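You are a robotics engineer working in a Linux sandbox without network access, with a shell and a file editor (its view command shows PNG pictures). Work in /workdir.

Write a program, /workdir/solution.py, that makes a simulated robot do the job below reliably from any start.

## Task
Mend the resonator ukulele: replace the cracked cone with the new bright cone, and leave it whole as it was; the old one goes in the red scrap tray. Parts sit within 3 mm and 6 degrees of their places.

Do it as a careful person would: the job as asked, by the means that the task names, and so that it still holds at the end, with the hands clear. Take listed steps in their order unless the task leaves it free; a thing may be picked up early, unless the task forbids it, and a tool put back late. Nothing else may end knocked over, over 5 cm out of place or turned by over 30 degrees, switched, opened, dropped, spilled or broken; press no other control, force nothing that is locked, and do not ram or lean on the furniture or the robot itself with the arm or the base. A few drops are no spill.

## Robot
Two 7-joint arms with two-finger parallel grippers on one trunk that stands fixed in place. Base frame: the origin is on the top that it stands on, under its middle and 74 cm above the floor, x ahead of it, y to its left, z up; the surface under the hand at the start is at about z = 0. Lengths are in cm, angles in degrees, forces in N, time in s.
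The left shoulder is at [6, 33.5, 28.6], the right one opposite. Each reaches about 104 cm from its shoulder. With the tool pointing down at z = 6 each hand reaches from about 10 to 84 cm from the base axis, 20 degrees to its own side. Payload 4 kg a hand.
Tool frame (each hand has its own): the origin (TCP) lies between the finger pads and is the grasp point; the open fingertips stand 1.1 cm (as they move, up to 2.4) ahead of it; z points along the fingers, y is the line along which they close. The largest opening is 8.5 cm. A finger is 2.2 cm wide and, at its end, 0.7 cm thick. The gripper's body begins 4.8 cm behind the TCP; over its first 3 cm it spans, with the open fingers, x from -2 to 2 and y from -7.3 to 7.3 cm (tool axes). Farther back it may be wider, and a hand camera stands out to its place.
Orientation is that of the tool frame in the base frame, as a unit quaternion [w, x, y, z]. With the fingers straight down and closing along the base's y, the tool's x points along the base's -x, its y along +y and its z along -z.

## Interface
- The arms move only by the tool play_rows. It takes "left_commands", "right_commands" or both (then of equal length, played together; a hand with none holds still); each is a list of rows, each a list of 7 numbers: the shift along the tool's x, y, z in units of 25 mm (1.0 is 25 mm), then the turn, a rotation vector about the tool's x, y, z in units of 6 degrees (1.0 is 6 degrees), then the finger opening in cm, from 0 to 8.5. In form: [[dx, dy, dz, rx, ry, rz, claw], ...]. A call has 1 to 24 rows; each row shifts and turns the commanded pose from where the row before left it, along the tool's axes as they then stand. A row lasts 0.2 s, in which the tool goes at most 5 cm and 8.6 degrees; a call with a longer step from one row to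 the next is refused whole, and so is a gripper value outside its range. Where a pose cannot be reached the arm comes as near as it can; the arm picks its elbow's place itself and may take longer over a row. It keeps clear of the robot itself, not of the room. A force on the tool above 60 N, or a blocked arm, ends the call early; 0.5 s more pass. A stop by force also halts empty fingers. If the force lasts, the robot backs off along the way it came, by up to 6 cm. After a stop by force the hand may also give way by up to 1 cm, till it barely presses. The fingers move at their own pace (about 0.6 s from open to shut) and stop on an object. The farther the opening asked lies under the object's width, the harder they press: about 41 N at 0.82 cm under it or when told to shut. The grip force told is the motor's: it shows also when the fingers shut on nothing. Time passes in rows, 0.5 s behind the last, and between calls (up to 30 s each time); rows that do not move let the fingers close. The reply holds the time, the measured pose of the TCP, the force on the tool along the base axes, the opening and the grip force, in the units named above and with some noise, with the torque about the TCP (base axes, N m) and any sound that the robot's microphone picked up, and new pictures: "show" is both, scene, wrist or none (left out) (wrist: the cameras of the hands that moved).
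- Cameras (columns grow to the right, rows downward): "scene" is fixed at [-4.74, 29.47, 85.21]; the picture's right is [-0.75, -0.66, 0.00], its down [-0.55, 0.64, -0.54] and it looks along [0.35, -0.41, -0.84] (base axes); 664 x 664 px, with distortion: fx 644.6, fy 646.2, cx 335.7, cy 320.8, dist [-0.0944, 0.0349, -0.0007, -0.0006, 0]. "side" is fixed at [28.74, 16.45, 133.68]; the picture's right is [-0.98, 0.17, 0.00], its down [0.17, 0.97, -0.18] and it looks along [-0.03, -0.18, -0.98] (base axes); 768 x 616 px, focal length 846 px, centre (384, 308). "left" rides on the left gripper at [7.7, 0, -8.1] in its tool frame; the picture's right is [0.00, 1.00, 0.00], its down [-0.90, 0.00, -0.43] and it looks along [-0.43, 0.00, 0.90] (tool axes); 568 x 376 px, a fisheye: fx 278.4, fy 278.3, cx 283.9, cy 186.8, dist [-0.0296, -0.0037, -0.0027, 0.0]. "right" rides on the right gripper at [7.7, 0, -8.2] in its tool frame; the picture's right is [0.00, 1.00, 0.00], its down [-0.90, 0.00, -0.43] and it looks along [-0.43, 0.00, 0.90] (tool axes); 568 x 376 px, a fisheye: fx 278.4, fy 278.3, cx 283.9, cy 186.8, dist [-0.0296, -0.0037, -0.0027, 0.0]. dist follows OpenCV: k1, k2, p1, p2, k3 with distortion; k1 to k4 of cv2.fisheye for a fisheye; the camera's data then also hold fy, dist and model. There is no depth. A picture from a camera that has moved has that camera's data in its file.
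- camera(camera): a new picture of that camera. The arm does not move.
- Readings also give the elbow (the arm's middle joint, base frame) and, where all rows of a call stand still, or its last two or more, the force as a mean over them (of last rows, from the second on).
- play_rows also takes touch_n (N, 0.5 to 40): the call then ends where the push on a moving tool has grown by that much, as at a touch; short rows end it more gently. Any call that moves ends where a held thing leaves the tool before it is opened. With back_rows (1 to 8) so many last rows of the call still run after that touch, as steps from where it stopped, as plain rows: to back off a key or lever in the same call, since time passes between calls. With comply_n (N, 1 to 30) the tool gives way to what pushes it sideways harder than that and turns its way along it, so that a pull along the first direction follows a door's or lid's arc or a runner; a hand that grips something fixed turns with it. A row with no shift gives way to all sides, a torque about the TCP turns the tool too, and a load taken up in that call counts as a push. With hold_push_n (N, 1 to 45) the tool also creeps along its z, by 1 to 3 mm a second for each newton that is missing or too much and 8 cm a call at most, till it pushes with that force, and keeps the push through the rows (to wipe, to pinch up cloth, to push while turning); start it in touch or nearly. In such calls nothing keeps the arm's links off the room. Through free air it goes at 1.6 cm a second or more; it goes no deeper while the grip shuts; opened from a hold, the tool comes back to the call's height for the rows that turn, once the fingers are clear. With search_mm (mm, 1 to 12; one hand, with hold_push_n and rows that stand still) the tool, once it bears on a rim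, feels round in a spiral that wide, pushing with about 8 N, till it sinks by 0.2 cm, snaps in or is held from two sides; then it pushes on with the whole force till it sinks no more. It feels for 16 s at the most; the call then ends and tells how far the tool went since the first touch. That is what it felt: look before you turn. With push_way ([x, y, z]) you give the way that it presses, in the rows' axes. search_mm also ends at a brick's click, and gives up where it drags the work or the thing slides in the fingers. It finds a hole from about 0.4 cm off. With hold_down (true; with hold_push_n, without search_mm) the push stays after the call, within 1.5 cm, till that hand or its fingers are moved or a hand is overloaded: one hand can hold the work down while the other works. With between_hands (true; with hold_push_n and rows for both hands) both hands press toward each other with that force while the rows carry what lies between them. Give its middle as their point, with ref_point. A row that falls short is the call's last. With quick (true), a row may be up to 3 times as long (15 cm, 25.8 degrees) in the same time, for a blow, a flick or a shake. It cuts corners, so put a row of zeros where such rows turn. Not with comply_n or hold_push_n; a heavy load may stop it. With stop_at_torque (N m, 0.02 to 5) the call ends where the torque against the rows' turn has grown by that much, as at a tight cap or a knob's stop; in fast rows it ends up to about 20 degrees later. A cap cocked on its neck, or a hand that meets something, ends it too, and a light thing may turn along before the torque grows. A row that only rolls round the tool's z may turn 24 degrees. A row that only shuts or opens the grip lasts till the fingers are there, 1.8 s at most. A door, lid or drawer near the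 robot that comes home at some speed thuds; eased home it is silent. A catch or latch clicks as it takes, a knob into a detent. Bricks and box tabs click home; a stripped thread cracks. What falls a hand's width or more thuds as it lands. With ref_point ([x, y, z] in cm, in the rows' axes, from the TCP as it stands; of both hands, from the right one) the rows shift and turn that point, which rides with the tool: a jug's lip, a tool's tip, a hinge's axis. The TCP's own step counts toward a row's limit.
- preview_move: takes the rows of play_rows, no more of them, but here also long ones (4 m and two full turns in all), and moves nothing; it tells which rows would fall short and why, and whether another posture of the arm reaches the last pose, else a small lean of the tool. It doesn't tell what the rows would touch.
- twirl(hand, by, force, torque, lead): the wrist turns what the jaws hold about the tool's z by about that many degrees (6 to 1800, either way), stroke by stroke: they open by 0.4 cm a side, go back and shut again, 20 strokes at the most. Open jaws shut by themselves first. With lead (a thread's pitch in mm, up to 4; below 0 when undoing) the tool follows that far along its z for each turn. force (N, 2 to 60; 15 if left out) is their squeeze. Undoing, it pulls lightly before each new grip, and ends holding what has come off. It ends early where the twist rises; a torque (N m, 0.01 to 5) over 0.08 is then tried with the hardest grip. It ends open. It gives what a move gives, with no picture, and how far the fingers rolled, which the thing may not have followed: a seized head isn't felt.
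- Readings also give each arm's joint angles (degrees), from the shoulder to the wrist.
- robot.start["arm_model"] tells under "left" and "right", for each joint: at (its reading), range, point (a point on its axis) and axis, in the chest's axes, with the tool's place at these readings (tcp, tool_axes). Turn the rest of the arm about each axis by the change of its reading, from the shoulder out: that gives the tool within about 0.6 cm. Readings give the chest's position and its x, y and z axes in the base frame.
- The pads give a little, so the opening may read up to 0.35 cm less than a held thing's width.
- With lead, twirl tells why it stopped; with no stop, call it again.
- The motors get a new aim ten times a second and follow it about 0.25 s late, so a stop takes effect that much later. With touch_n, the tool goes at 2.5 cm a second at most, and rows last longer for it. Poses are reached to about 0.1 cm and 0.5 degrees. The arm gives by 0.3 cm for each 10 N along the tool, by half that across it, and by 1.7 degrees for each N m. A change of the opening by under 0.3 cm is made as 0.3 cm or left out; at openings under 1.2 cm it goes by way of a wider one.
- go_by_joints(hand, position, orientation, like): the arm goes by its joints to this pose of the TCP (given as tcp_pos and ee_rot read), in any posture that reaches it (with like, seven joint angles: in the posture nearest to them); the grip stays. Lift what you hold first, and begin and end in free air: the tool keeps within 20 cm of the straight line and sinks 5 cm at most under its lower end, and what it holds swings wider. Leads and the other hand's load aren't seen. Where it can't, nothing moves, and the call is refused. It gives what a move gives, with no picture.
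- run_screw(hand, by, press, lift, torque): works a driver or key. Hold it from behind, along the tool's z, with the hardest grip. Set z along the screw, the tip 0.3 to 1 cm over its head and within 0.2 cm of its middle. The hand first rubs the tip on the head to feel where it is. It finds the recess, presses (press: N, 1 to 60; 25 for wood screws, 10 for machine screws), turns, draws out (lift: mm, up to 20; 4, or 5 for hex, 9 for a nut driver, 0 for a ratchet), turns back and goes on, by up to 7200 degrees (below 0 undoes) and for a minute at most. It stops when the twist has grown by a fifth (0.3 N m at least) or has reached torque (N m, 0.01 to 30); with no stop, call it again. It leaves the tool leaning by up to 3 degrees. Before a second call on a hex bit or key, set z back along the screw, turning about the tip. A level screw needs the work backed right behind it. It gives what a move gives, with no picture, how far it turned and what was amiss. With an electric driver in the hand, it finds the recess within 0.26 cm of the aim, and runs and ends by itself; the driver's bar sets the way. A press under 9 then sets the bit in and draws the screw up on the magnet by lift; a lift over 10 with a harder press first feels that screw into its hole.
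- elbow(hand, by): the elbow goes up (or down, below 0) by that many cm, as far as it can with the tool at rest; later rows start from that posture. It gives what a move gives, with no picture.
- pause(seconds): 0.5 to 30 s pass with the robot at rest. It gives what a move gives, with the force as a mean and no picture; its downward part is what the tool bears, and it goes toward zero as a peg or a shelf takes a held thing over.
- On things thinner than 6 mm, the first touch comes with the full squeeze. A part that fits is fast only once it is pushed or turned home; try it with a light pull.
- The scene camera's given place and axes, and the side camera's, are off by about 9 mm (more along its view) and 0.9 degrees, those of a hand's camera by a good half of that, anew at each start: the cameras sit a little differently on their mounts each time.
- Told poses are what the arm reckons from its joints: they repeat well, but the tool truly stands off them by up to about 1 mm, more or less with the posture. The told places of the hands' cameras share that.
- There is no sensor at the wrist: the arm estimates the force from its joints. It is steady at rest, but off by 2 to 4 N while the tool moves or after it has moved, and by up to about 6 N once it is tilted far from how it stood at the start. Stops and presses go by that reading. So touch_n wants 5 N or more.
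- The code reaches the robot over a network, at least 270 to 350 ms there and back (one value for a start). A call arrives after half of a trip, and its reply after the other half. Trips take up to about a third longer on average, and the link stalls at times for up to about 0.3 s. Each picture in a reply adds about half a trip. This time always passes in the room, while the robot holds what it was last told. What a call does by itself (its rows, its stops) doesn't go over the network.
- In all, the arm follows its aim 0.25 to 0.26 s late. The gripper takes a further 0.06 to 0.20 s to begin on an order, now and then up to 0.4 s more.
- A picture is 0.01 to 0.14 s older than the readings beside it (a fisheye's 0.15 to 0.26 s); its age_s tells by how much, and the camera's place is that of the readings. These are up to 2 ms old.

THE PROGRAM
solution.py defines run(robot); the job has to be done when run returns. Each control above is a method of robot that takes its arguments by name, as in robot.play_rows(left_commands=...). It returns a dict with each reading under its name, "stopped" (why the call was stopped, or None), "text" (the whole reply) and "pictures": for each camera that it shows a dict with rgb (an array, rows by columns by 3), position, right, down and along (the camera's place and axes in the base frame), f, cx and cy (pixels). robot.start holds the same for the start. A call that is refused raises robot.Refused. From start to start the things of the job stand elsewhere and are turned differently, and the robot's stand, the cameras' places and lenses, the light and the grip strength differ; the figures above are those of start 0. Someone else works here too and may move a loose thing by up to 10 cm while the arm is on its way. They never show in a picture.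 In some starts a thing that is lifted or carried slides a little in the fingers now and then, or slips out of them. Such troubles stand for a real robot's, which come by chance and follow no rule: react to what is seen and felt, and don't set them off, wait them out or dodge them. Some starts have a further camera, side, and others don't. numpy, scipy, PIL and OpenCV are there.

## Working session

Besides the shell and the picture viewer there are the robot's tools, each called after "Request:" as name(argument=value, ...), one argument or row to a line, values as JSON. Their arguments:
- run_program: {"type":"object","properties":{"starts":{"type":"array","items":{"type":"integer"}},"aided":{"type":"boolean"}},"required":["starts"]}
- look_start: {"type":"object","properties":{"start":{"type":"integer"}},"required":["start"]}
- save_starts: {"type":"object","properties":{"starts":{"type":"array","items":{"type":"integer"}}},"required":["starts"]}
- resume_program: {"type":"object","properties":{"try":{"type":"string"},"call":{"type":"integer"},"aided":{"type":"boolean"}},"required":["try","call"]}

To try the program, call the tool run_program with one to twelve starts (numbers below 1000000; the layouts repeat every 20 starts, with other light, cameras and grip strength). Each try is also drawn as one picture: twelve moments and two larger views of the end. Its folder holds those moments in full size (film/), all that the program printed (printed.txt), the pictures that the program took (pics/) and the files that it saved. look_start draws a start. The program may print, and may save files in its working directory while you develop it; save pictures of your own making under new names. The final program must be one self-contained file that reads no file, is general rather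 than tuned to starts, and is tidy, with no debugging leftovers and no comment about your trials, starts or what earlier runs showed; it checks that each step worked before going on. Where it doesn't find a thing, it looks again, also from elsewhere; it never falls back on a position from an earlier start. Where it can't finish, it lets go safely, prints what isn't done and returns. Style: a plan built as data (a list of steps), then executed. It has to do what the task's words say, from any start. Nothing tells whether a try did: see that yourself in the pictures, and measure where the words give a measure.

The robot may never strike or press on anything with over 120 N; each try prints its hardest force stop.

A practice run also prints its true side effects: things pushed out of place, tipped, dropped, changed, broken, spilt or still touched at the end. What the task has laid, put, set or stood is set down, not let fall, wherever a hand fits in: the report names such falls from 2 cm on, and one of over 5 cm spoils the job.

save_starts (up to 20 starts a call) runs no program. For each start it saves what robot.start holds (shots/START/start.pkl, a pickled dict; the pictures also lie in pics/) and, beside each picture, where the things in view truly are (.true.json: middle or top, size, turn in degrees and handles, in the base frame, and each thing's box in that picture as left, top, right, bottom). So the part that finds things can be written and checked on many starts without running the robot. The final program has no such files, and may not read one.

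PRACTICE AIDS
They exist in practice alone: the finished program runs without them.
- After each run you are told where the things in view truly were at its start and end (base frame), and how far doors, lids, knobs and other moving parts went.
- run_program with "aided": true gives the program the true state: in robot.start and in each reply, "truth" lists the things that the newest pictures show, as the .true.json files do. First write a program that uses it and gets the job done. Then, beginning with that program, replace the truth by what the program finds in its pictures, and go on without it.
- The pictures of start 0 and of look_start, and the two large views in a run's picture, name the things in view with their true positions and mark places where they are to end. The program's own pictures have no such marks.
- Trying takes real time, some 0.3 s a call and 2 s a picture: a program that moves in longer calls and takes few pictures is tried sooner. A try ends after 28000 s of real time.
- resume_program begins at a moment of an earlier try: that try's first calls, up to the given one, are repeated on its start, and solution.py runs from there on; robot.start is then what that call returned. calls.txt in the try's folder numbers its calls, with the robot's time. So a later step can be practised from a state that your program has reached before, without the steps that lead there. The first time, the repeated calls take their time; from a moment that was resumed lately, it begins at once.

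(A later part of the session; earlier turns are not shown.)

```bash
cd /workdir && cat dev/p3_view.py
```

```text
# --------------------------------------------------------------------------------- pictures

def fingertip(opening):
    """How far the fingertips stand ahead of the TCP."""
    return 2.4 - 1.3 * (opening / 8.5) ** 2.5


def finger_hulls(opening):
    """Corner points of the convex pieces that make up the gripper, in the tool frame."""
    inner, tip = opening / 2, fingertip(opening)
    pad = [(x, y, z) for x in (-1.1, 1.1) for y, z in
           ((inner, tip), (inner + 0.7, tip), (inner + 1.5, tip - 3.8), (inner, tip - 3.8))]
    link = [(x, y, z) for x in (-1.9, 1.9) for y, z in
            ((inner + 0.3, tip - 3.4), (inner + 2.6, tip - 3.6), (6.2 + inner / 4, -6.3), (0.0, -7.0))]
    return [np.array(hull) * (1, side, 1) for hull in (pad, link) for side in (-1, 1)]


def white_of(colours, percent):
    """The hue of the palest few percent of the colours that are not overexposed."""
    colours = colours[colours.max(1) <= max(238, np.percentile(colours.max(1), 20))]
    white = np.median(colours[colours.min(1) >= np.percentile(colours.min(1), 100 - percent)], axis=0)
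    return 255 * white / white.max()


class View:
    """A picture from the fisheye camera of a hand."""

    def __init__(self, picture, arm, ukulele=None):
        self.arm, self.tool, self.opening, self.ukulele = arm, arm.tool, arm.width, ukulele
        axes = np.transpose([picture["right"], picture["down"], picture["along"]])
        self.told = Pose(picture["position"], Rotation.from_matrix(axes).as_matrix())
        self.focal = np.array([picture["f"], picture["fy"]])
        self.middle = np.array([picture["cx"], picture["cy"]])
        self.lens = np.r_[picture["dist"][::-1], 1.0]
        self.raw = cv2.GaussianBlur(picture["rgb"].astype(np.float32), (0, 0), 0.7)
        if arm.white is None:
            arm.white = white_of(self.raw.reshape(-1, 3), 12)
        self.rgb = self.raw / arm.white.astype(np.float32)
        self.clear, self.likeness = self.clear_pixels(), {}

    @property
    def camera(self):
        return self.told.nudged(self.arm.mount)

    def project(self, points, camera=None):
        q = (camera or self.camera).inverse()(points)
        side = np.hypot(q[..., 0], q[..., 1]) + 1e-9
        angle = np.minimum(np.arctan2(side, q[..., 2]), 1.5)
        return q[..., :2] * (angle * np.polyval(self.lens, angle ** 2) / side)[..., None] * self.focal + self.middle

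    def at_height(self, pixels, z):
        """The points at this height that the pixels look at."""
        flat = (pixels - self.middle) / self.focal
        angle = bent = np.linalg.norm(flat, axis=-1, keepdims=True)
        for _ in range(6):
            angle = bent / np.polyval(self.lens, angle ** 2)
        camera = self.camera
        ray = np.concatenate([unit(flat) * np.sin(angle), np.cos(angle)], -1) @ camera.R.T
        return camera.p + ray * ((z - camera.p[2]) / np.minimum(ray[..., 2], -0.05))[..., None]

    def clear_pixels(self):
        """The part of the picture that lies inside the lens's circle and beside the fingers."""
        clear = np.zeros(self.rgb.shape[:2], np.uint8)
        cv2.circle(clear, tuple(int(v) for v in self.middle), int(1.03 * self.focal[0]), 1, -1)
        for hull in finger_hulls(self.opening):
            cv2.fillConvexPoly(clear, cv2.convexHull(self.project(self.tool(hull)).astype(np.int32)), 0)
        return cv2.erode(clear, np.ones((7, 7), np.uint8), borderValue=0)

    @staticmethod
    def read(image, pixels):
        flat = pixels.reshape(-1, pixels.shape[-2], 2).astype(np.float32)
        return cv2.remap(image, flat, None, cv2.INTER_LINEAR).reshape(pixels.shape[:-1] + image.shape[2:])

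    def shows(self, points, pixels):
        """Which of the points are in the picture, behind neither the fingers nor the ukulele's top."""
        shown = self.read(self.clear, pixels) > 0
        if self.ukulele is not None:
            eye = self.camera.p
            crossing = eye + (points - eye) * ((eye[2] - BODY_TOP) / (eye[2] - points[..., 2:]))
            shown &= (off_wood(self.ukulele.inverse()(crossing)) > 0.2) | (points[..., 2] > BODY_TOP - 0.7)
        return shown

    @cached_property
    def spots(self):
        """Centres of the small dark spots on bright ground."""
        grey = self.rgb.mean(2)
        ground = cv2.morphologyEx(grey, cv2.MORPH_CLOSE, cv2.getStructuringElement(cv2.MORPH_ELLIPSE, (15, 15)))
        depth = (1 - grey / (ground + 0.03)) * (ground > 0.35)
        floor = np.maximum(0.5 * cv2.dilate(depth, np.ones((7, 7), np.uint8)), 0.17)
        count, labels, stats, _ = cv2.connectedComponentsWithStats((depth > floor).astype(np.uint8), connectivity=4)
        small = [k for k in range(1, count) if stats[k, 4] >= 3 and stats[k, 2:4].max() <= 14]
        centres = ndimage.center_of_mass(np.maximum(depth - 0.8 * floor, 0), labels, small)
        return np.array(centres + [(-99, -99)])[:, ::-1]

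    def like(self, colour):
        """How well each pixel fits a colour, from 0 to 1."""
        if colour not in self.likeness:
            red, green, leeway, least, most = COLOURS[colour]
            off = np.linalg.norm(self.hues - np.float32([red, green]), axis=2) / leeway
            light = self.rgb.max(2) + 1e-3
            fits = ramp(off, 1.25, 0.75) * ramp(light, 0.8 * least, 1.2 * least + 1e-3) * ramp(light, 1.2 * most, 0.8 * most)
            self.likeness[colour] = fits.astype(np.float32)
        return self.likeness[colour]

    @cached_property
    def hues(self):
        return -np.diff(np.log(cv2.GaussianBlur(self.rgb, (0, 0), 0.8) + 0.01), axis=2)


# ---------------------------------------------------------------------------------- finding

# Model points, the pixels where they were seen, the directions in which those are known, and
# how many were looked for.
Match = namedtuple("Match", "view points pixels normals sought")
# How far a thing may lie from a guess: shifts in cm and turns in radians, along its own axes.
LOOSE = np.array([2.0, 2.0, 1.0, 0.15, 0.15, 0.3])
FLAT = np.array([2.0, 2.0, 0.0, 0.0, 0.0, 0.3])


def match_edges(view, edges, pose, reach):
    """Look across each visible edge of the model for the picture's edge."""
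    points, first, second = pose(edges[:, :3]), edges[:, 3:6] @ pose.R.T, edges[:, 6:9] @ pose.R.T
    sight, pixels = view.camera.p - points, view.project(points)
    seen = ((sight * first).sum(1) * (sight * second).sum(1) < 0) & view.shows(points, pixels)
    edges, points, first, second, pixels = (a[seen] for a in (edges, points, first, second, pixels))
    if not seen.any():
        return Match(view, points, pixels, pixels, 0)
    along = unit(view.project(points + 0.01 * np.cross(first, second)) - pixels)
    normals = along[:, ::-1] * (1, -1)
    normals *= np.sign(((view.project(points + 0.01 * (first + second)) - pixels) * normals).sum(1))[:, None]
    steps = np.arange(-reach - 1.0, reach + 1.01, 0.5)
    across = pixels[:, None] + normals[:, None] * steps[:, None]
    profile = np.mean([view.read(view.rgb, across + t * along[:, None]) for t in (-1.5, 0, 1.5)], axis=0)
    jump, steps = profile[:, :-4] - profile[:, 4:], steps[2:-2]
    strength = np.linalg.norm(jump, axis=2) * (jump[..., :2].sum(2) * edges[:, 9:] >= 0)
    peaks = (strength[:, 1:-1] >= strength[:, :-2]) & (strength[:, 1:-1] > strength[:, 2:])
    peaks &= view.read(view.clear, across[:, 3:-3]) > 0
    rating = peaks * np.sqrt(strength[:, 1:-1]) * np.exp(-0.7 * (steps[1:-1] / reach) ** 2)
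    rows, best = np.arange(len(edges)), rating.argmax(1) + 1
    before, peak, after = (strength[rows, best + k] for k in (-1, 0, 1))
    offset = steps[best] + 0.25 * (before - after) / np.minimum(before - 2 * peak + after, -1e-6)
    found = (rating.max(1) > 0) & (peak > 0.016 + 0.05 * profile[rows, best + 2].mean(1))
    pixels = pixels + normals * offset[:, None]
    return Match(view, edges[found, :3], pixels[found], normals[found], len(edges))


def match_dots(view, dots, pose, reach):
    """Pair the model's dots with the picture's spots; each pair counts along both axes, and doubly."""
    points = pose(dots)
    pixels = view.project(points)
    seen = view.shows(points, pixels)
    distance = np.linalg.norm(pixels[:, None] - view.spots, axis=2)
    found = seen & (distance.min(1) < reach)
    return Match(view, dots[found].repeat(2, 0), view.spots[distance.argmin(1)[found]].repeat(2, 0),
                 np.tile(2 * np.eye(2), (found.sum(), 1)), 2 * seen.sum())


def misses(match, pose, camera=None):
    return ((match.view.project(pose(match.points), camera) - match.pixels) * match.normals).sum(1)


def hits(matches, pose):
    return sum((np.abs(misses(m, pose)) < np.linalg.norm(m.normals, axis=1)).sum() for m in matches)


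def adjust(residuals, x, leeway, scatter):
    """Robust least squares; leeway tells how far each unknown is expected to lie from zero."""
    for _ in range(3):
        r = residuals(x)
        J = np.transpose([(residuals(x + 1e-4 * e) - r) / 1e-4 for e in np.eye(len(x))])
        weights = (scatter / (scatter ** 2 + r ** 2)) ** 2
        x = x - np.linalg.solve(J.T * weights @ J + np.diag(leeway ** -2.0), J.T @ (weights * r) + x / leeway ** 2)
    return x


def fit(views, thing, guess, reach=8.0):
    """Draw the thing's edges and dots onto those in the pictures."""
    leeway = (LOOSE if thing.steepest else FLAT) * (1, 1, 1, 1, 1, thing.period > 0) + 1e-5
    edges = np.vstack(thing.outlines)

    def matches(pose, reach, dots):
        return ([match_edges(view, edges, pose, reach) for view in views]
                + [match_dots(view, dots, pose, reach) for view in views if dots is not None])

    def settle(guess, reaches, dots=None):
        x = np.zeros(6)
        for reach in reaches:
            found = matches(guess.nudged(x), reach, dots)
            x = adjust(lambda x: np.concatenate([misses(m, guess.nudged(x)) for m in found]), x, leeway, 0.3 * reach)
        return guess.nudged(x)

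    pose = settle(guess, np.geomspace(reach, 2.0, 5))
    if thing.period:
        span = 48 if thing.period == 360 else 22.5
        pose = max((pose.spun(angle) for angle in sorted(np.arange(-span, span + 1, 1.5), key=abs)),
                   key=lambda pose: sum(len(m.points) for m in matches(pose, 2.0, thing.dots)))
    return settle(pose, (4.0, 3.0, 2.0), thing.dots)


def colour_shares(views, thing, places, turns):
    """For each patch of the thing and each of many poses, the share that has the right colour."""
    shares = []
    for colour, patch, weight in thing.patches:
        points, right, count = places[:, None] + patch @ turns.transpose(0, 2, 1), 0.0, 0.0
        for view in views:
            pixels = view.project(points)
            shown, like = view.shows(points, pixels), view.read(view.like(colour), pixels)
            right += np.where(shown, like if weight > 0 else 1 - like, 0.15).sum(1)
            count += np.where(shown, 1.0, 0.3).sum(1)
        shares.append(right / count)
    return np.array(shares)


def shares(views, thing, pose):
    """For each outline and patch of the thing at this pose, the share that the pictures bear out."""
    groups = [[match_edges(view, edges, pose, 3.5) for view in views] for edges in thing.outlines]
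    if thing.dots is not None:
        groups.append([match_dots(view, thing.dots, pose, 2.0) for view in views])
    return np.r_[[(hits(group, pose) + 1.5) / (sum(m.sought for m in group) + 3) for group in groups],
                 colour_shares(views, thing, pose.p[None], pose.R[None])[:, 0]]


def sunk(view, thing, places, turns):
    """For each of many poses, how deep a part would lie in the table or in the ukulele's body."""
    rim, ground = places[:, None] + circle(thing.radius - 0.7, 0.3, 12) @ turns.transpose(0, 2, 1), 0.0
    if view.ukulele is not None and thing.highest:
        local = view.ukulele.inverse()(rim)
        ground = (off_body(local) < 0) * np.where(off_wood(local) < -0.3, BODY_TOP, WELL_FLOOR)
    return (ground - rim[..., 2]).max(1)


def propose(views, thing, guess, within, steepest):
    """The poses where the colours fit best: random tries, each bettered in shrinking steps."""
    random, view, count = np.random.default_rng(0), views[-1], 4000
    colour, patch, _ = thing.patches[0]
    rows, columns = np.nonzero((view.like(colour) > 0.5) & (view.clear > 0))
    if not len(rows):
        return []
    picks, lifts, tilts = random.integers(len(rows), size=count), float(thing.highest > 0), float(steepest > 0)
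    heading, spin = random.uniform(-180, 180, (2, count)) * (1.0 if lifts else 0.25)
    angles = np.c_[heading, steepest * random.random(count), guess.yaw + spin - heading]
    turns = Rotation.from_euler("ZXZ", angles, degrees=True).as_matrix()
    offsets = np.einsum("nij,nj->ni", turns, patch[random.integers(len(patch), size=count)])
    heights = thing.highest * random.random(count) ** 2 + offsets[:, 2]
    places = view.at_height(np.c_[columns, rows][picks], heights) - offsets
    weights = np.abs([weight for _, _, weight in thing.patches])

    def score(places, turns):
        tilt = np.arccos(np.clip(turns[:, 2, 2], -1, 1))
        wrong = (tilt > np.radians(steepest + 1)) | (places[:, 2] > thing.highest + 0.1)
        wrong |= np.linalg.norm(places[:, :2] - guess.p[:2], axis=1) > within
        doubt = tilt + 2 * np.maximum(sunk(view, thing, places, turns), 0)
        return weights @ colour_shares(views, thing, places, turns) / weights.sum() - 0.05 * doubt - wrong

    def varied(order, alike, most):
        kept = []
        for k in order:
            if (np.linalg.norm(places[kept, :2] - places[k, :2], axis=1) < thing.radius).sum() < alike:
                kept.append(k)
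        return kept[:most]

    kept = varied(np.argsort(-score(places, turns))[:600], 8, 32)
    places, turns, rows = places[kept], turns[kept], np.arange(len(kept))
    for size in np.geomspace(1, 0.12, 16):
        noise = size * random.normal(size=(len(kept), 24, 7)) * (random.random((len(kept), 24, 7)) < 0.5)
        noise[:, 0] = 0
        sight = unit(places - view.camera.p)[:, None]
        tried = places[:, None] + thing.radius * noise[..., :3] * (0.2, 0.2, 0.1 * lifts) + 2 * lifts * noise[..., 3:4] * sight
        spun = Rotation.from_rotvec((noise[..., 4:] * (0.2 * tilts, 0.2 * tilts, 0.6)).reshape(-1, 3)).as_matrix()
        spun = spun.reshape(len(kept), 24, 3, 3) @ turns[:, None]
        scores = score(tried.reshape(-1, 3), spun.reshape(-1, 3, 3)).reshape(len(kept), 24)
        places, turns = tried[rows, scores.argmax(1)], spun[rows, scores.argmax(1)]
    best = scores.max(1)
    return [Pose(places[k], turns[k]) for k in varied(np.argsort(-best), 4, 8) if best[k] > 0.6]


def find(views, thing, guess, within=0.0):
    """The thing's pose at the guess, or else anywhere within that distance of it; None if unseen."""
    view = views[-1]

    def merit(pose):
        seen = shares(views, thing, pose)
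        holes = np.linalg.norm(view.at_height(view.spots, pose.p[2] + 1.0) - pose.p, axis=1) < thing.radius - 0.5
        if sunk(view, thing, pose.p[None], pose.R[None]) > 0.7 or thing is BRIGHT and holes.sum() > 15:
            return 0.0
        edges = seen[:-len(thing.patches)]
        if pose.gap(guess)[0] < 1.0 and edges.min() > 0.55:
            return max(edges.mean(), seen.mean())       # where it is expected, glare may hide its colours
        return seen.mean() if seen.min() > 0.3 and seen[0] > 0.5 else 0.0

    def best_of(poses):
        angles = (0,) if thing.dots is None else (0, 45, 90, 135)
        return max((pose.spun(angle) for pose in poses for angle in angles), key=merit)

    best = best_of([fit(views, thing, guess)])
    for steepest in sorted({0, thing.steepest}):
        if within and merit(best) < 0.82:
            proposed = propose(views, thing, guess, within, steepest)
            best = best_of([best] + [fit(views, thing, pose, 10.0) for pose in proposed])
    if merit(best) < 0.68:
        return None
    if thing.radius * np.radians(best.tilt) < 0.2:
        middle = thing.height / 2 * UP
        best = level(*best(middle) - middle, best.yaw)
    turned = wrap(guess.yaw - best.yaw)
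    return best.spun(thing.period * np.round(turned / thing.period) if thing.period else turned)


def calibrate(views, cover):
    """Learn how a camera sits on its mount, and its white, from the holes of the seated cover plate."""
    arm, matches = views[0].arm, []
    for view in views:
        pose = find([view], COVER, cover, 8.0)
        if pose is not None:
            pose = pose.spun(45 * np.round(wrap(cover.yaw - pose.yaw) / 45))
            matches.append(match_dots(view, COVER.dots, pose, 2.0))
    if len(matches) < len(views) - 1:
        raise Trouble(f"the {arm.hand} camera does not see the cover plate well enough")

    def residuals(x):
        return np.concatenate([misses(m, cover.nudged(x[6:]), m.view.told.nudged(x[:6])) for m in matches])

    x = np.zeros(12)
    for scatter in (30.0, 5.0, 1.0):
        x = adjust(residuals, x, np.r_[np.full(3, 1.0), np.full(3, 0.02), FLAT + 1e-5], scatter)
    if np.median(np.abs(residuals(x))) > 0.8:
        raise Trouble(f"the {arm.hand} camera's views of the cover plate disagree")
    arm.mount, cover = x[:6], cover.nudged(x[6:])
    ring = cover(circle(7.7, 0.85, 40))
    pixels = [view.project(ring) for view in views]
    arm.white = white_of(np.vstack([v.read(v.raw, p)[v.shows(ring, p)] for v, p in zip(views, pixels)]), 100)
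    return cover
```

```bash
cd /workdir && cat dev/p2_arm.py dev/p4_bench.py
```

```text
# ------------------------------------------------------------------------------------- arms

# Corners of the open gripper and its camera, in the tool frame.
HAND_OUTLINE = np.array([[0, 0, 2.4], [0, 7.3, -5], [0, -7.3, -5], [0, 5, 1], [0, -5, 1], [10, 0, -8]], float)
WRIST = 31.0                            # how far it lies behind the TCP
# Upper arm leaning back and hand high: the whole top is then free for the other arm.
REST_JOINTS = np.array([0.0, -18.0, -15.0, 68.0, 0.0, 115.0, 150.0])


class Chain:
    """Kinematics of one arm, from the model that the robot tells."""

    def __init__(self, start, hand):
        model = start["arm_model"][hand]
        chest = Pose(start["chest position"], np.array(start["chest axes"]).T)
        self.at, self.range = np.array(model["at"]), np.array(model["range"])
        self.points, self.axes = chest(model["point"]), unit(np.array(model["axis"]) @ chest.R.T)
        self.tool = chest * Pose(model["tcp"], Rotation.from_quat(np.roll(start[hand + "_ee_rot"], -1)).as_matrix())
        self.shoulder = self.points[1]
        self.side = np.sign(self.shoulder[1])

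    def forward(self, joints):
        """For rows of joint angles: tool positions, tool rotations, joint points and joint axes."""
        joints = np.atleast_2d(joints)
        R, t = np.tile(np.eye(3), (len(joints), 1, 1)), np.zeros((len(joints), 3))
        points, axes = [], []
        for point, axis, angle in zip(self.points, self.axes, np.radians(joints - self.at).T):
            points.append(R @ point + t)
            axes.append(R @ axis)
            R = R @ Rotation.from_rotvec(np.outer(angle, axis)).as_matrix()
            t = points[-1] - R @ point
        return R @ self.tool.p + t, R @ self.tool.R, np.stack(points, 1), np.stack(axes, 1)

    def pose(self, joints):
        p, R, _, _ = self.forward(joints)
        return Pose(p[0], R[0])

    def bearing(self, p):
        return np.degrees(np.arctan2(p[..., 1] - self.shoulder[1], p[..., 0] - self.shoulder[0]))

    def spare_reach(self, p):
        """How far places of the wrist lie inside the ring that it reaches."""
        distance = flat_length(p - self.shoulder)
        return np.minimum(distance - 27.0, 71.0 - distance)

    def solve(self, tool, spare=6.0):
        """The elbow-up posture that reaches the pose with some degrees to spare, or None."""
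        joints = np.array([self.bearing(tool.p - WRIST * tool.R[:, 2]) * self.axes[0, 2], 30, 0, 90, 0, 60, 0])
        joints[6] = self.axes[0, 2] * (hand_yaw(tool.R) - hand_yaw(self.pose(joints).R))
        for _ in range(40):
            p, R, points, axes = (a[0] for a in self.forward(joints))
            miss = np.r_[tool.p - p, 20 * Rotation.from_matrix(tool.R @ R.T).as_rotvec()]
            if np.linalg.norm(miss) < 0.02:
                joints = wrap(joints)
                free = (joints > self.range[:, 0] + spare) & (joints < self.range[:, 1] - spare)
                return joints if free.all() and joints[3] > 20 else None
            J = np.vstack([np.cross(axes, p - points).T, 20 * axes.T]) * [1, 1, 0.2, 1, 1, 1, 1]
            step = np.degrees(J.T @ np.linalg.solve(J @ J.T + 4 * np.eye(6), miss)) * [1, 1, 0.2, 1, 1, 1, 1]
            joints = joints + step * min(1.0, 20 / np.abs(step).max())
        return None

    def outline(self, joints):
        """Elbow, wrist and the hand's corners for rows of joint angles."""
        p, R, points, _ = self.forward(joints)
        return np.concatenate([points[:, [3, 5]], p[:, None] + HAND_OUTLINE @ R.transpose(0, 2, 1)], 1)

    def route(self, start, goal):
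        """Postures from start to goal that stay inboard, high and off the trunk.

        Nothing is known of the walls, so the arm goes no farther out, ahead or down than its own
        shoulder line or than the two ends of the way show to be free.
        """
        ends = self.outline([start, goal])
        out = np.maximum((ends[..., 1] * self.side).max(0), abs(self.shoulder[1]) + 1.0) + 0.3
        out[2:] = max(out[2:].max(), abs(self.shoulder[1]) + 5.0)
        ahead, low = max(ends[..., 0].max() + 2.0, self.shoulder[0] + 42.0), min(ends[..., 2].min() - 0.5, 30.0)

        def cost(way):
            steps = np.vstack([np.linspace(a, b, 20) for a, b in zip(way, way[1:])])
            pts = self.outline(steps)
            near_post = np.minimum(14.0 - pts[..., 0], 24.0 - pts[..., 1] * self.side)
            excess = (pts[..., 1] * self.side - out, pts[..., 0] - ahead, low - pts[..., 2],
                      near_post - max(near_post[0].max(), near_post[-1].max(), 0.0))
            return sum(max(e.max(), 0.0) for e in excess), np.abs(np.diff(way, axis=0)).max(1).sum()

        if cost([start, goal])[0] == 0:
            return [start, goal]
        # With the upper arm upright the first and third joints can unwind against each other.
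        upright = [np.array([q[0], 0, wrap(q[0] - 20), 75, 0, 105, q[6]]) for q in (start, goal)]
        best = min(np.linspace(start, goal, 4), np.array([start, *upright, goal]), key=cost)
        excess, length = cost(best)
        random = np.random.default_rng(0)
        for attempt in range(2000):
            way = best.copy()
            way[1:3] += random.normal(0, random.choice([3, 10, 30]), (2, 7)) * (random.random((2, 7)) < 0.4)
            way[1:3] = np.clip(way[1:3], self.range[:, 0] + 5, self.range[:, 1] - 5)
            e, l = cost(way)
            if 200 * e + l < 200 * excess + length:
                best, excess, length = way, e, l
            if excess == 0 and attempt > 200:
                break
        if excess > 0.5:
            raise Trouble("no safe way for the arm")
        return list(best)


class Arm:
    """One arm: straight moves by rows, long moves by joints, the jaws and the camera."""

    def __init__(self, robot, hand, bench):
        self.robot, self.hand, self.bench, self.reply = robot, hand, bench, robot.start
        self.chain = Chain(robot.start, hand)
        self.aim = self.tool            # the pose that the robot was last told
        self.opening = min(self.width, 8.5)
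        self.mount = np.zeros(6)        # how the camera truly sits against its told place
        self.white = None
        self.holding = None
        self.hold = None                # the held part's pose in the tool frame
        self.held_width = 0.0

    @property
    def tool(self):
        rotation = Rotation.from_quat(np.roll(self.reply[self.hand + "_ee_rot"], -1))
        return Pose(self.reply[self.hand + "_tcp_pos"], rotation.as_matrix())

    @property
    def joints(self):
        return np.array(self.reply[self.hand + "_joint angles"], float)

    @property
    def width(self):
        return self.reply[self.hand + "_grip_width"]

    def call(self, control, **arguments):
        """Use one of the robot's controls; returns why it was stopped, if it was."""
        try:
            self.reply = getattr(self.robot, control)(**arguments)
        except self.robot.Refused as refusal:
            raise Trouble(f"{control} was refused: {refusal}") from refusal
        self.bench.hear(str(self.reply.get("heard")))
        stopped = self.reply["stopped"] or ""
        if stopped:
            self.aim = self.tool
        if self.holding and ("left the tool" in stopped or self.width < self.held_width - 0.25):
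            part, self.holding, self.aim = self.holding, None, self.tool
            self.bench.fell(part, self.tool * self.hold)
            raise Trouble(f"the {part.name} slipped out of the fingers")
        return stopped

    def play(self, rows, **options):
        return self.call("play_rows", **{self.hand + "_commands": np.array(rows, float).tolist()}, **options)

    def move(self, *goals, step=3.0, touch=None):
        """Go straight from goal to goal; True if a touch ended the move."""
        way = [self.aim]
        for goal in goals:
            start = way[-1]
            distance, angle = start.gap(goal)
            count = int(np.ceil(max(distance / step, angle / 7.0, 0.1)))
            way += [start.toward(goal, (k + 1) / count) for k in range(count)]
        steps = [a.inverse() * b for a, b in zip(way, way[1:])]
        rows = [[*s.p / 2.5, *Rotation.from_matrix(s.R).as_rotvec(degrees=True) / 6, self.opening] for s in steps]
        for first in range(0, len(rows), 24):
            self.aim = way[min(first + 24, len(rows))]
            stopped = self.play(rows[first:first + 24], **({"touch_n": touch} if touch else {}))
            distance, angle = self.tool.gap(self.aim)
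            if touch and "force" in stopped:
                return True
            if stopped or distance > 0.8 or angle > 3:
                self.aim = self.tool
                raise Trouble(f"the {self.hand} hand did not get there: {stopped or 'it fell short'}")
        # The told pose is known only through the readings, which scatter a little round it.
        self.aim = self.aim.toward(self.tool, 0.5)
        return False

    def swing(self, joints):
        """Go to a posture by the joints, in short hops so that the arm keeps to the planned way."""
        way = self.chain.route(self.joints, joints)
        for a, b in zip(way, way[1:]):
            hops = int(np.ceil(np.abs((b - a) * [1, 1, 1, 1, 1, 1, 0.5]).max() / 45))
            for like in np.linspace(a, b, hops + 1)[1:]:
                goal = self.chain.pose(like)
                stopped = self.call("go_by_joints", hand=self.hand, position=goal.p.tolist(), like=like.tolist(),
                                    orientation=np.roll(Rotation.from_matrix(goal.R).as_quat(), 1).tolist())
                self.aim = self.tool
                if stopped:
                    raise Trouble(f"the {self.hand} arm was stopped: {stopped}")

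    def swing_to(self, tool):
        joints = self.chain.solve(tool)
        if joints is None:
            raise Trouble(f"the {self.hand} hand cannot reach {np.round(tool.p)}")
        self.swing(joints)

    def jaws(self, opening):
        if opening != self.opening:
            self.opening = opening
            self.play([[0, 0, 0, 0, 0, 0, opening]])

    def grip(self, part, pose):
        """Shut the jaws; True if they stop at the width of the part."""
        self.jaws(0.0)
        if max(part.width / 2, part.width - 0.45) < self.width < part.width + 0.25:
            self.holding, self.hold, self.held_width = part, self.tool.inverse() * pose, self.width
        return self.holding is part

    def push(self, force, **options):
        """Push straight down with this force."""
        down = -UP @ self.tool.R
        self.play([[0, 0, 0, 0, 0, 0, self.opening]] * 8, hold_push_n=force, push_way=down.tolist(), **options)
        self.aim = self.tool

    def rise(self, by):
        """Aim this much higher, for when the arm gives way under a push or a pull."""
        self.play([[*(by / 10 * UP @ self.tool.R), 0, 0, 0, self.opening]] * 4)
        self.aim = self.tool

    def look(self):
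        return View(self.robot.camera(camera=self.hand)["pictures"][self.hand], self, self.bench.places.get(UKULELE))


# ------------------------------------------------------------------------------------ bench

TALL = 28.0                             # whatever is neither bare top nor part of the job counts as this high
CELLS = np.stack(np.meshgrid(np.arange(-10.0, 90.0), np.arange(-70.0, 80.0), 0.0, indexing="ij"), -1)[:, :, 0]


def hand_points(opening):
    """Points on the fingers, the gripper, its camera and the wrist, in the tool frame."""
    body = [(10.0, y, z) for y in (-2.5, 2.5) for z in (-6.5, -11.0)]
    return np.vstack([*finger_hulls(opening), body, circle(4.5, -13.0, 8), circle(5.5, -22.0, 8)])


def part_points(part):
    """Points on the underside of a part."""
    return np.vstack([circle(part.radius, 0, 20), circle(0.6 * part.radius, 0, 10), circle(0.2 * part.radius, 0, 4)])


class Bench:
    """Where the things of the job are, and how much room there is round them."""

    def __init__(self):
        self.places = {}
        self.rooms = np.full(CELLS.shape[:2], 99.0)
        self.latched = True             # whether the cover plate is fast in the ukulele

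    def hear(self, sounds):
        """The cover plate snaps when it goes home and pops when it comes loose."""
        if "snap" in sounds or "pop" in sounds:
            self.latched = sounds.rfind("snap") > sounds.rfind("pop")

    def chart(self, views):
        """Map the bare top, each cell from the view that looks down on it most steeply."""
        pixels = [view.project(CELLS) for view in views]
        steep = np.array([unit(v.camera.p - CELLS)[..., 2] * v.shows(CELLS, p) for v, p in zip(views, pixels)])
        hues = np.choose(steep.argmax(0)[..., None], [v.read(v.hues, p) for v, p in zip(views, pixels)])
        seen, off = steep.max(0) > 0.5, self.off_things(CELLS)
        top = np.median(hues[seen & (off > 3) & (off < 8)], axis=0)
        low = seen & (np.linalg.norm(hues - top, axis=2) < 0.15) | (off < 3.0)
        self.rooms = ndimage.distance_transform_edt(~ndimage.binary_opening(~low, np.ones((3, 3))))

    def fell(self, part, pose):
        """Until it is seen again, a dropped part is taken to lie level under where it was lost."""
        self.places[part] = level(*pose.p[:2], self.height(pose.p[None], 0.0, part)[0], pose.yaw)

    def room(self, points):
        """Distance to the nearest tall thing."""
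        cells = np.moveaxis((points - CELLS[0, 0])[..., :2], -1, 0)
        return ndimage.map_coordinates(self.rooms, cells, order=1, mode="nearest")

    def solids(self, points, but):
        """For each thing, how far the points lie outside its outline, and its top."""
        for thing, pose in self.places.items():
            if thing is UKULELE:
                yield off_wood(pose.inverse()(points)), thing.height
            elif thing is TRAY:
                yield np.abs(pose.inverse()(points)[..., :2]).max(-1) - thing.radius, thing.height
            elif thing is not but:
                corners = pose(np.vstack([circle(thing.radius), circle(0.3 * thing.radius, thing.height)]))
                yield flat_length(points - pose.p) - thing.radius, corners[:, 2].max()

    def off_things(self, points, but=None):
        in_well = flat_length(points - self.places[UKULELE].p) - UKULELE.radius
        return np.min([in_well] + [off for off, _ in self.solids(points, but)], axis=0)

    def height(self, points, margin, but=None):
        """Height of the things of the job within the margin of each point."""
        tops = [top * ramp(off, margin + 0.5, margin - 0.5) for off, top in self.solids(points, but)]
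        return np.max(tops + [np.zeros(points.shape[:-1])], axis=0)

    def crowding(self, points, but=None):
        """How badly a set of points on the hand crowds the things round it."""
        tall = np.minimum(3.0 - self.room(points), TALL - points[..., 2])
        low = self.height(points, 0.7, but) + 0.2 - points[..., 2]
        return np.maximum(tall, 0).max(-1) ** 2 + np.maximum(low, 0).max(-1) + np.maximum(low, 0).mean(-1)

    def spots(self, part, chains):
        """Bare places for a part, each with a cost: near, roomy and well within reach is best."""
        cells = CELLS[::2, ::2].reshape(-1, 3)
        room, off = self.room(cells) - part.radius, self.off_things(cells, part) - part.radius
        reach = np.max([chain.spare_reach(cells) for chain in chains], axis=0)
        way = flat_length(cells - self.places[part].p) + flat_length(cells - self.places[UKULELE].p)
        cramped = np.maximum(6 - room, 0) + 0.7 * np.maximum(6 - off, 0)
        costs = 0.1 * way + cramped + 0.5 * np.maximum(8 - reach, 0)
        free = np.nonzero((room > 1.5) & (off > 1.5) & (reach > 0))[0]
        return [(costs[k], cells[k]) for k in sorted(free, key=costs.__getitem__)[:40]]

    def way(self, arm, goal):
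        """Tool poses toward the goal: round tall things, and just high enough over the others."""
        start, chain = arm.aim, arm.chain
        points, gap = hand_points(arm.opening), 3.0
        if arm.holding:
            points, gap = np.vstack([points, arm.hold(part_points(arm.holding))]), 2.0
        share = np.linspace(0, 1, int(4 + np.dot(start.gap(goal), (0.4, 0.1))))
        aside = np.stack(np.meshgrid(np.arange(-24, 25, 4), np.arange(-24, 25, 4), 0), -1).reshape(-1, 1, 3)
        places = start.p + np.outer(share, goal.p - start.p) + aside * np.sin(np.pi * share)[:, None]

        # The wrist rolls evenly, the way round which its range allows.
        joints, bearings = chain.solve(goal), chain.bearing(places)
        if joints is None:
            raise Trouble(f"the {arm.hand} hand cannot reach {np.round(goal.p)}")
        roll, wanted = hand_yaw(goal.R) - hand_yaw(start.R), (joints[6] - arm.joints[6]) * chain.axes[0, 2]
        roll -= bearings[0, -1] - bearings[0, 0]
        roll += 360 * np.round((wanted - roll) / 360)
        yaws = hand_yaw(start.R) + bearings - bearings[:, :1] + roll * share
        first, last = (Pose(np.zeros(3), turn("z", -hand_yaw(end.R)) @ end.R) for end in (start, goal))
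        turns = turn("z", yaws.reshape(-1, 1)).reshape(*yaws.shape, 3, 3) @ [first.toward(last, s).R for s in share]

        swept = places[:, :, None] + points @ turns.transpose(0, 1, 3, 2)
        lifts = np.maximum((self.height(swept, gap, arm.holding) + gap - swept[..., 2]).max(-1), 0)
        lifts = np.maximum(ndimage.maximum_filter1d(places[..., 2] + lifts, 3), places[..., 2]) - places[..., 2]
        tight = np.maximum(np.minimum(3.5 - self.room(swept), TALL - swept[..., 2] - lifts[..., None]), 0).max(-1)
        short = np.maximum(2.0 - chain.spare_reach(places - WRIST * turns[..., 2]), 0)
        length = np.linalg.norm(np.diff(places, axis=1), axis=2).sum(1)
        best = np.argmin(length + lifts.mean(1) + 30 * (tight ** 2 + short ** 2).mean(1))
        return [Pose(p + lift * UP, R) for p, lift, R in zip(places[best], lifts[best], turns[best])]
```

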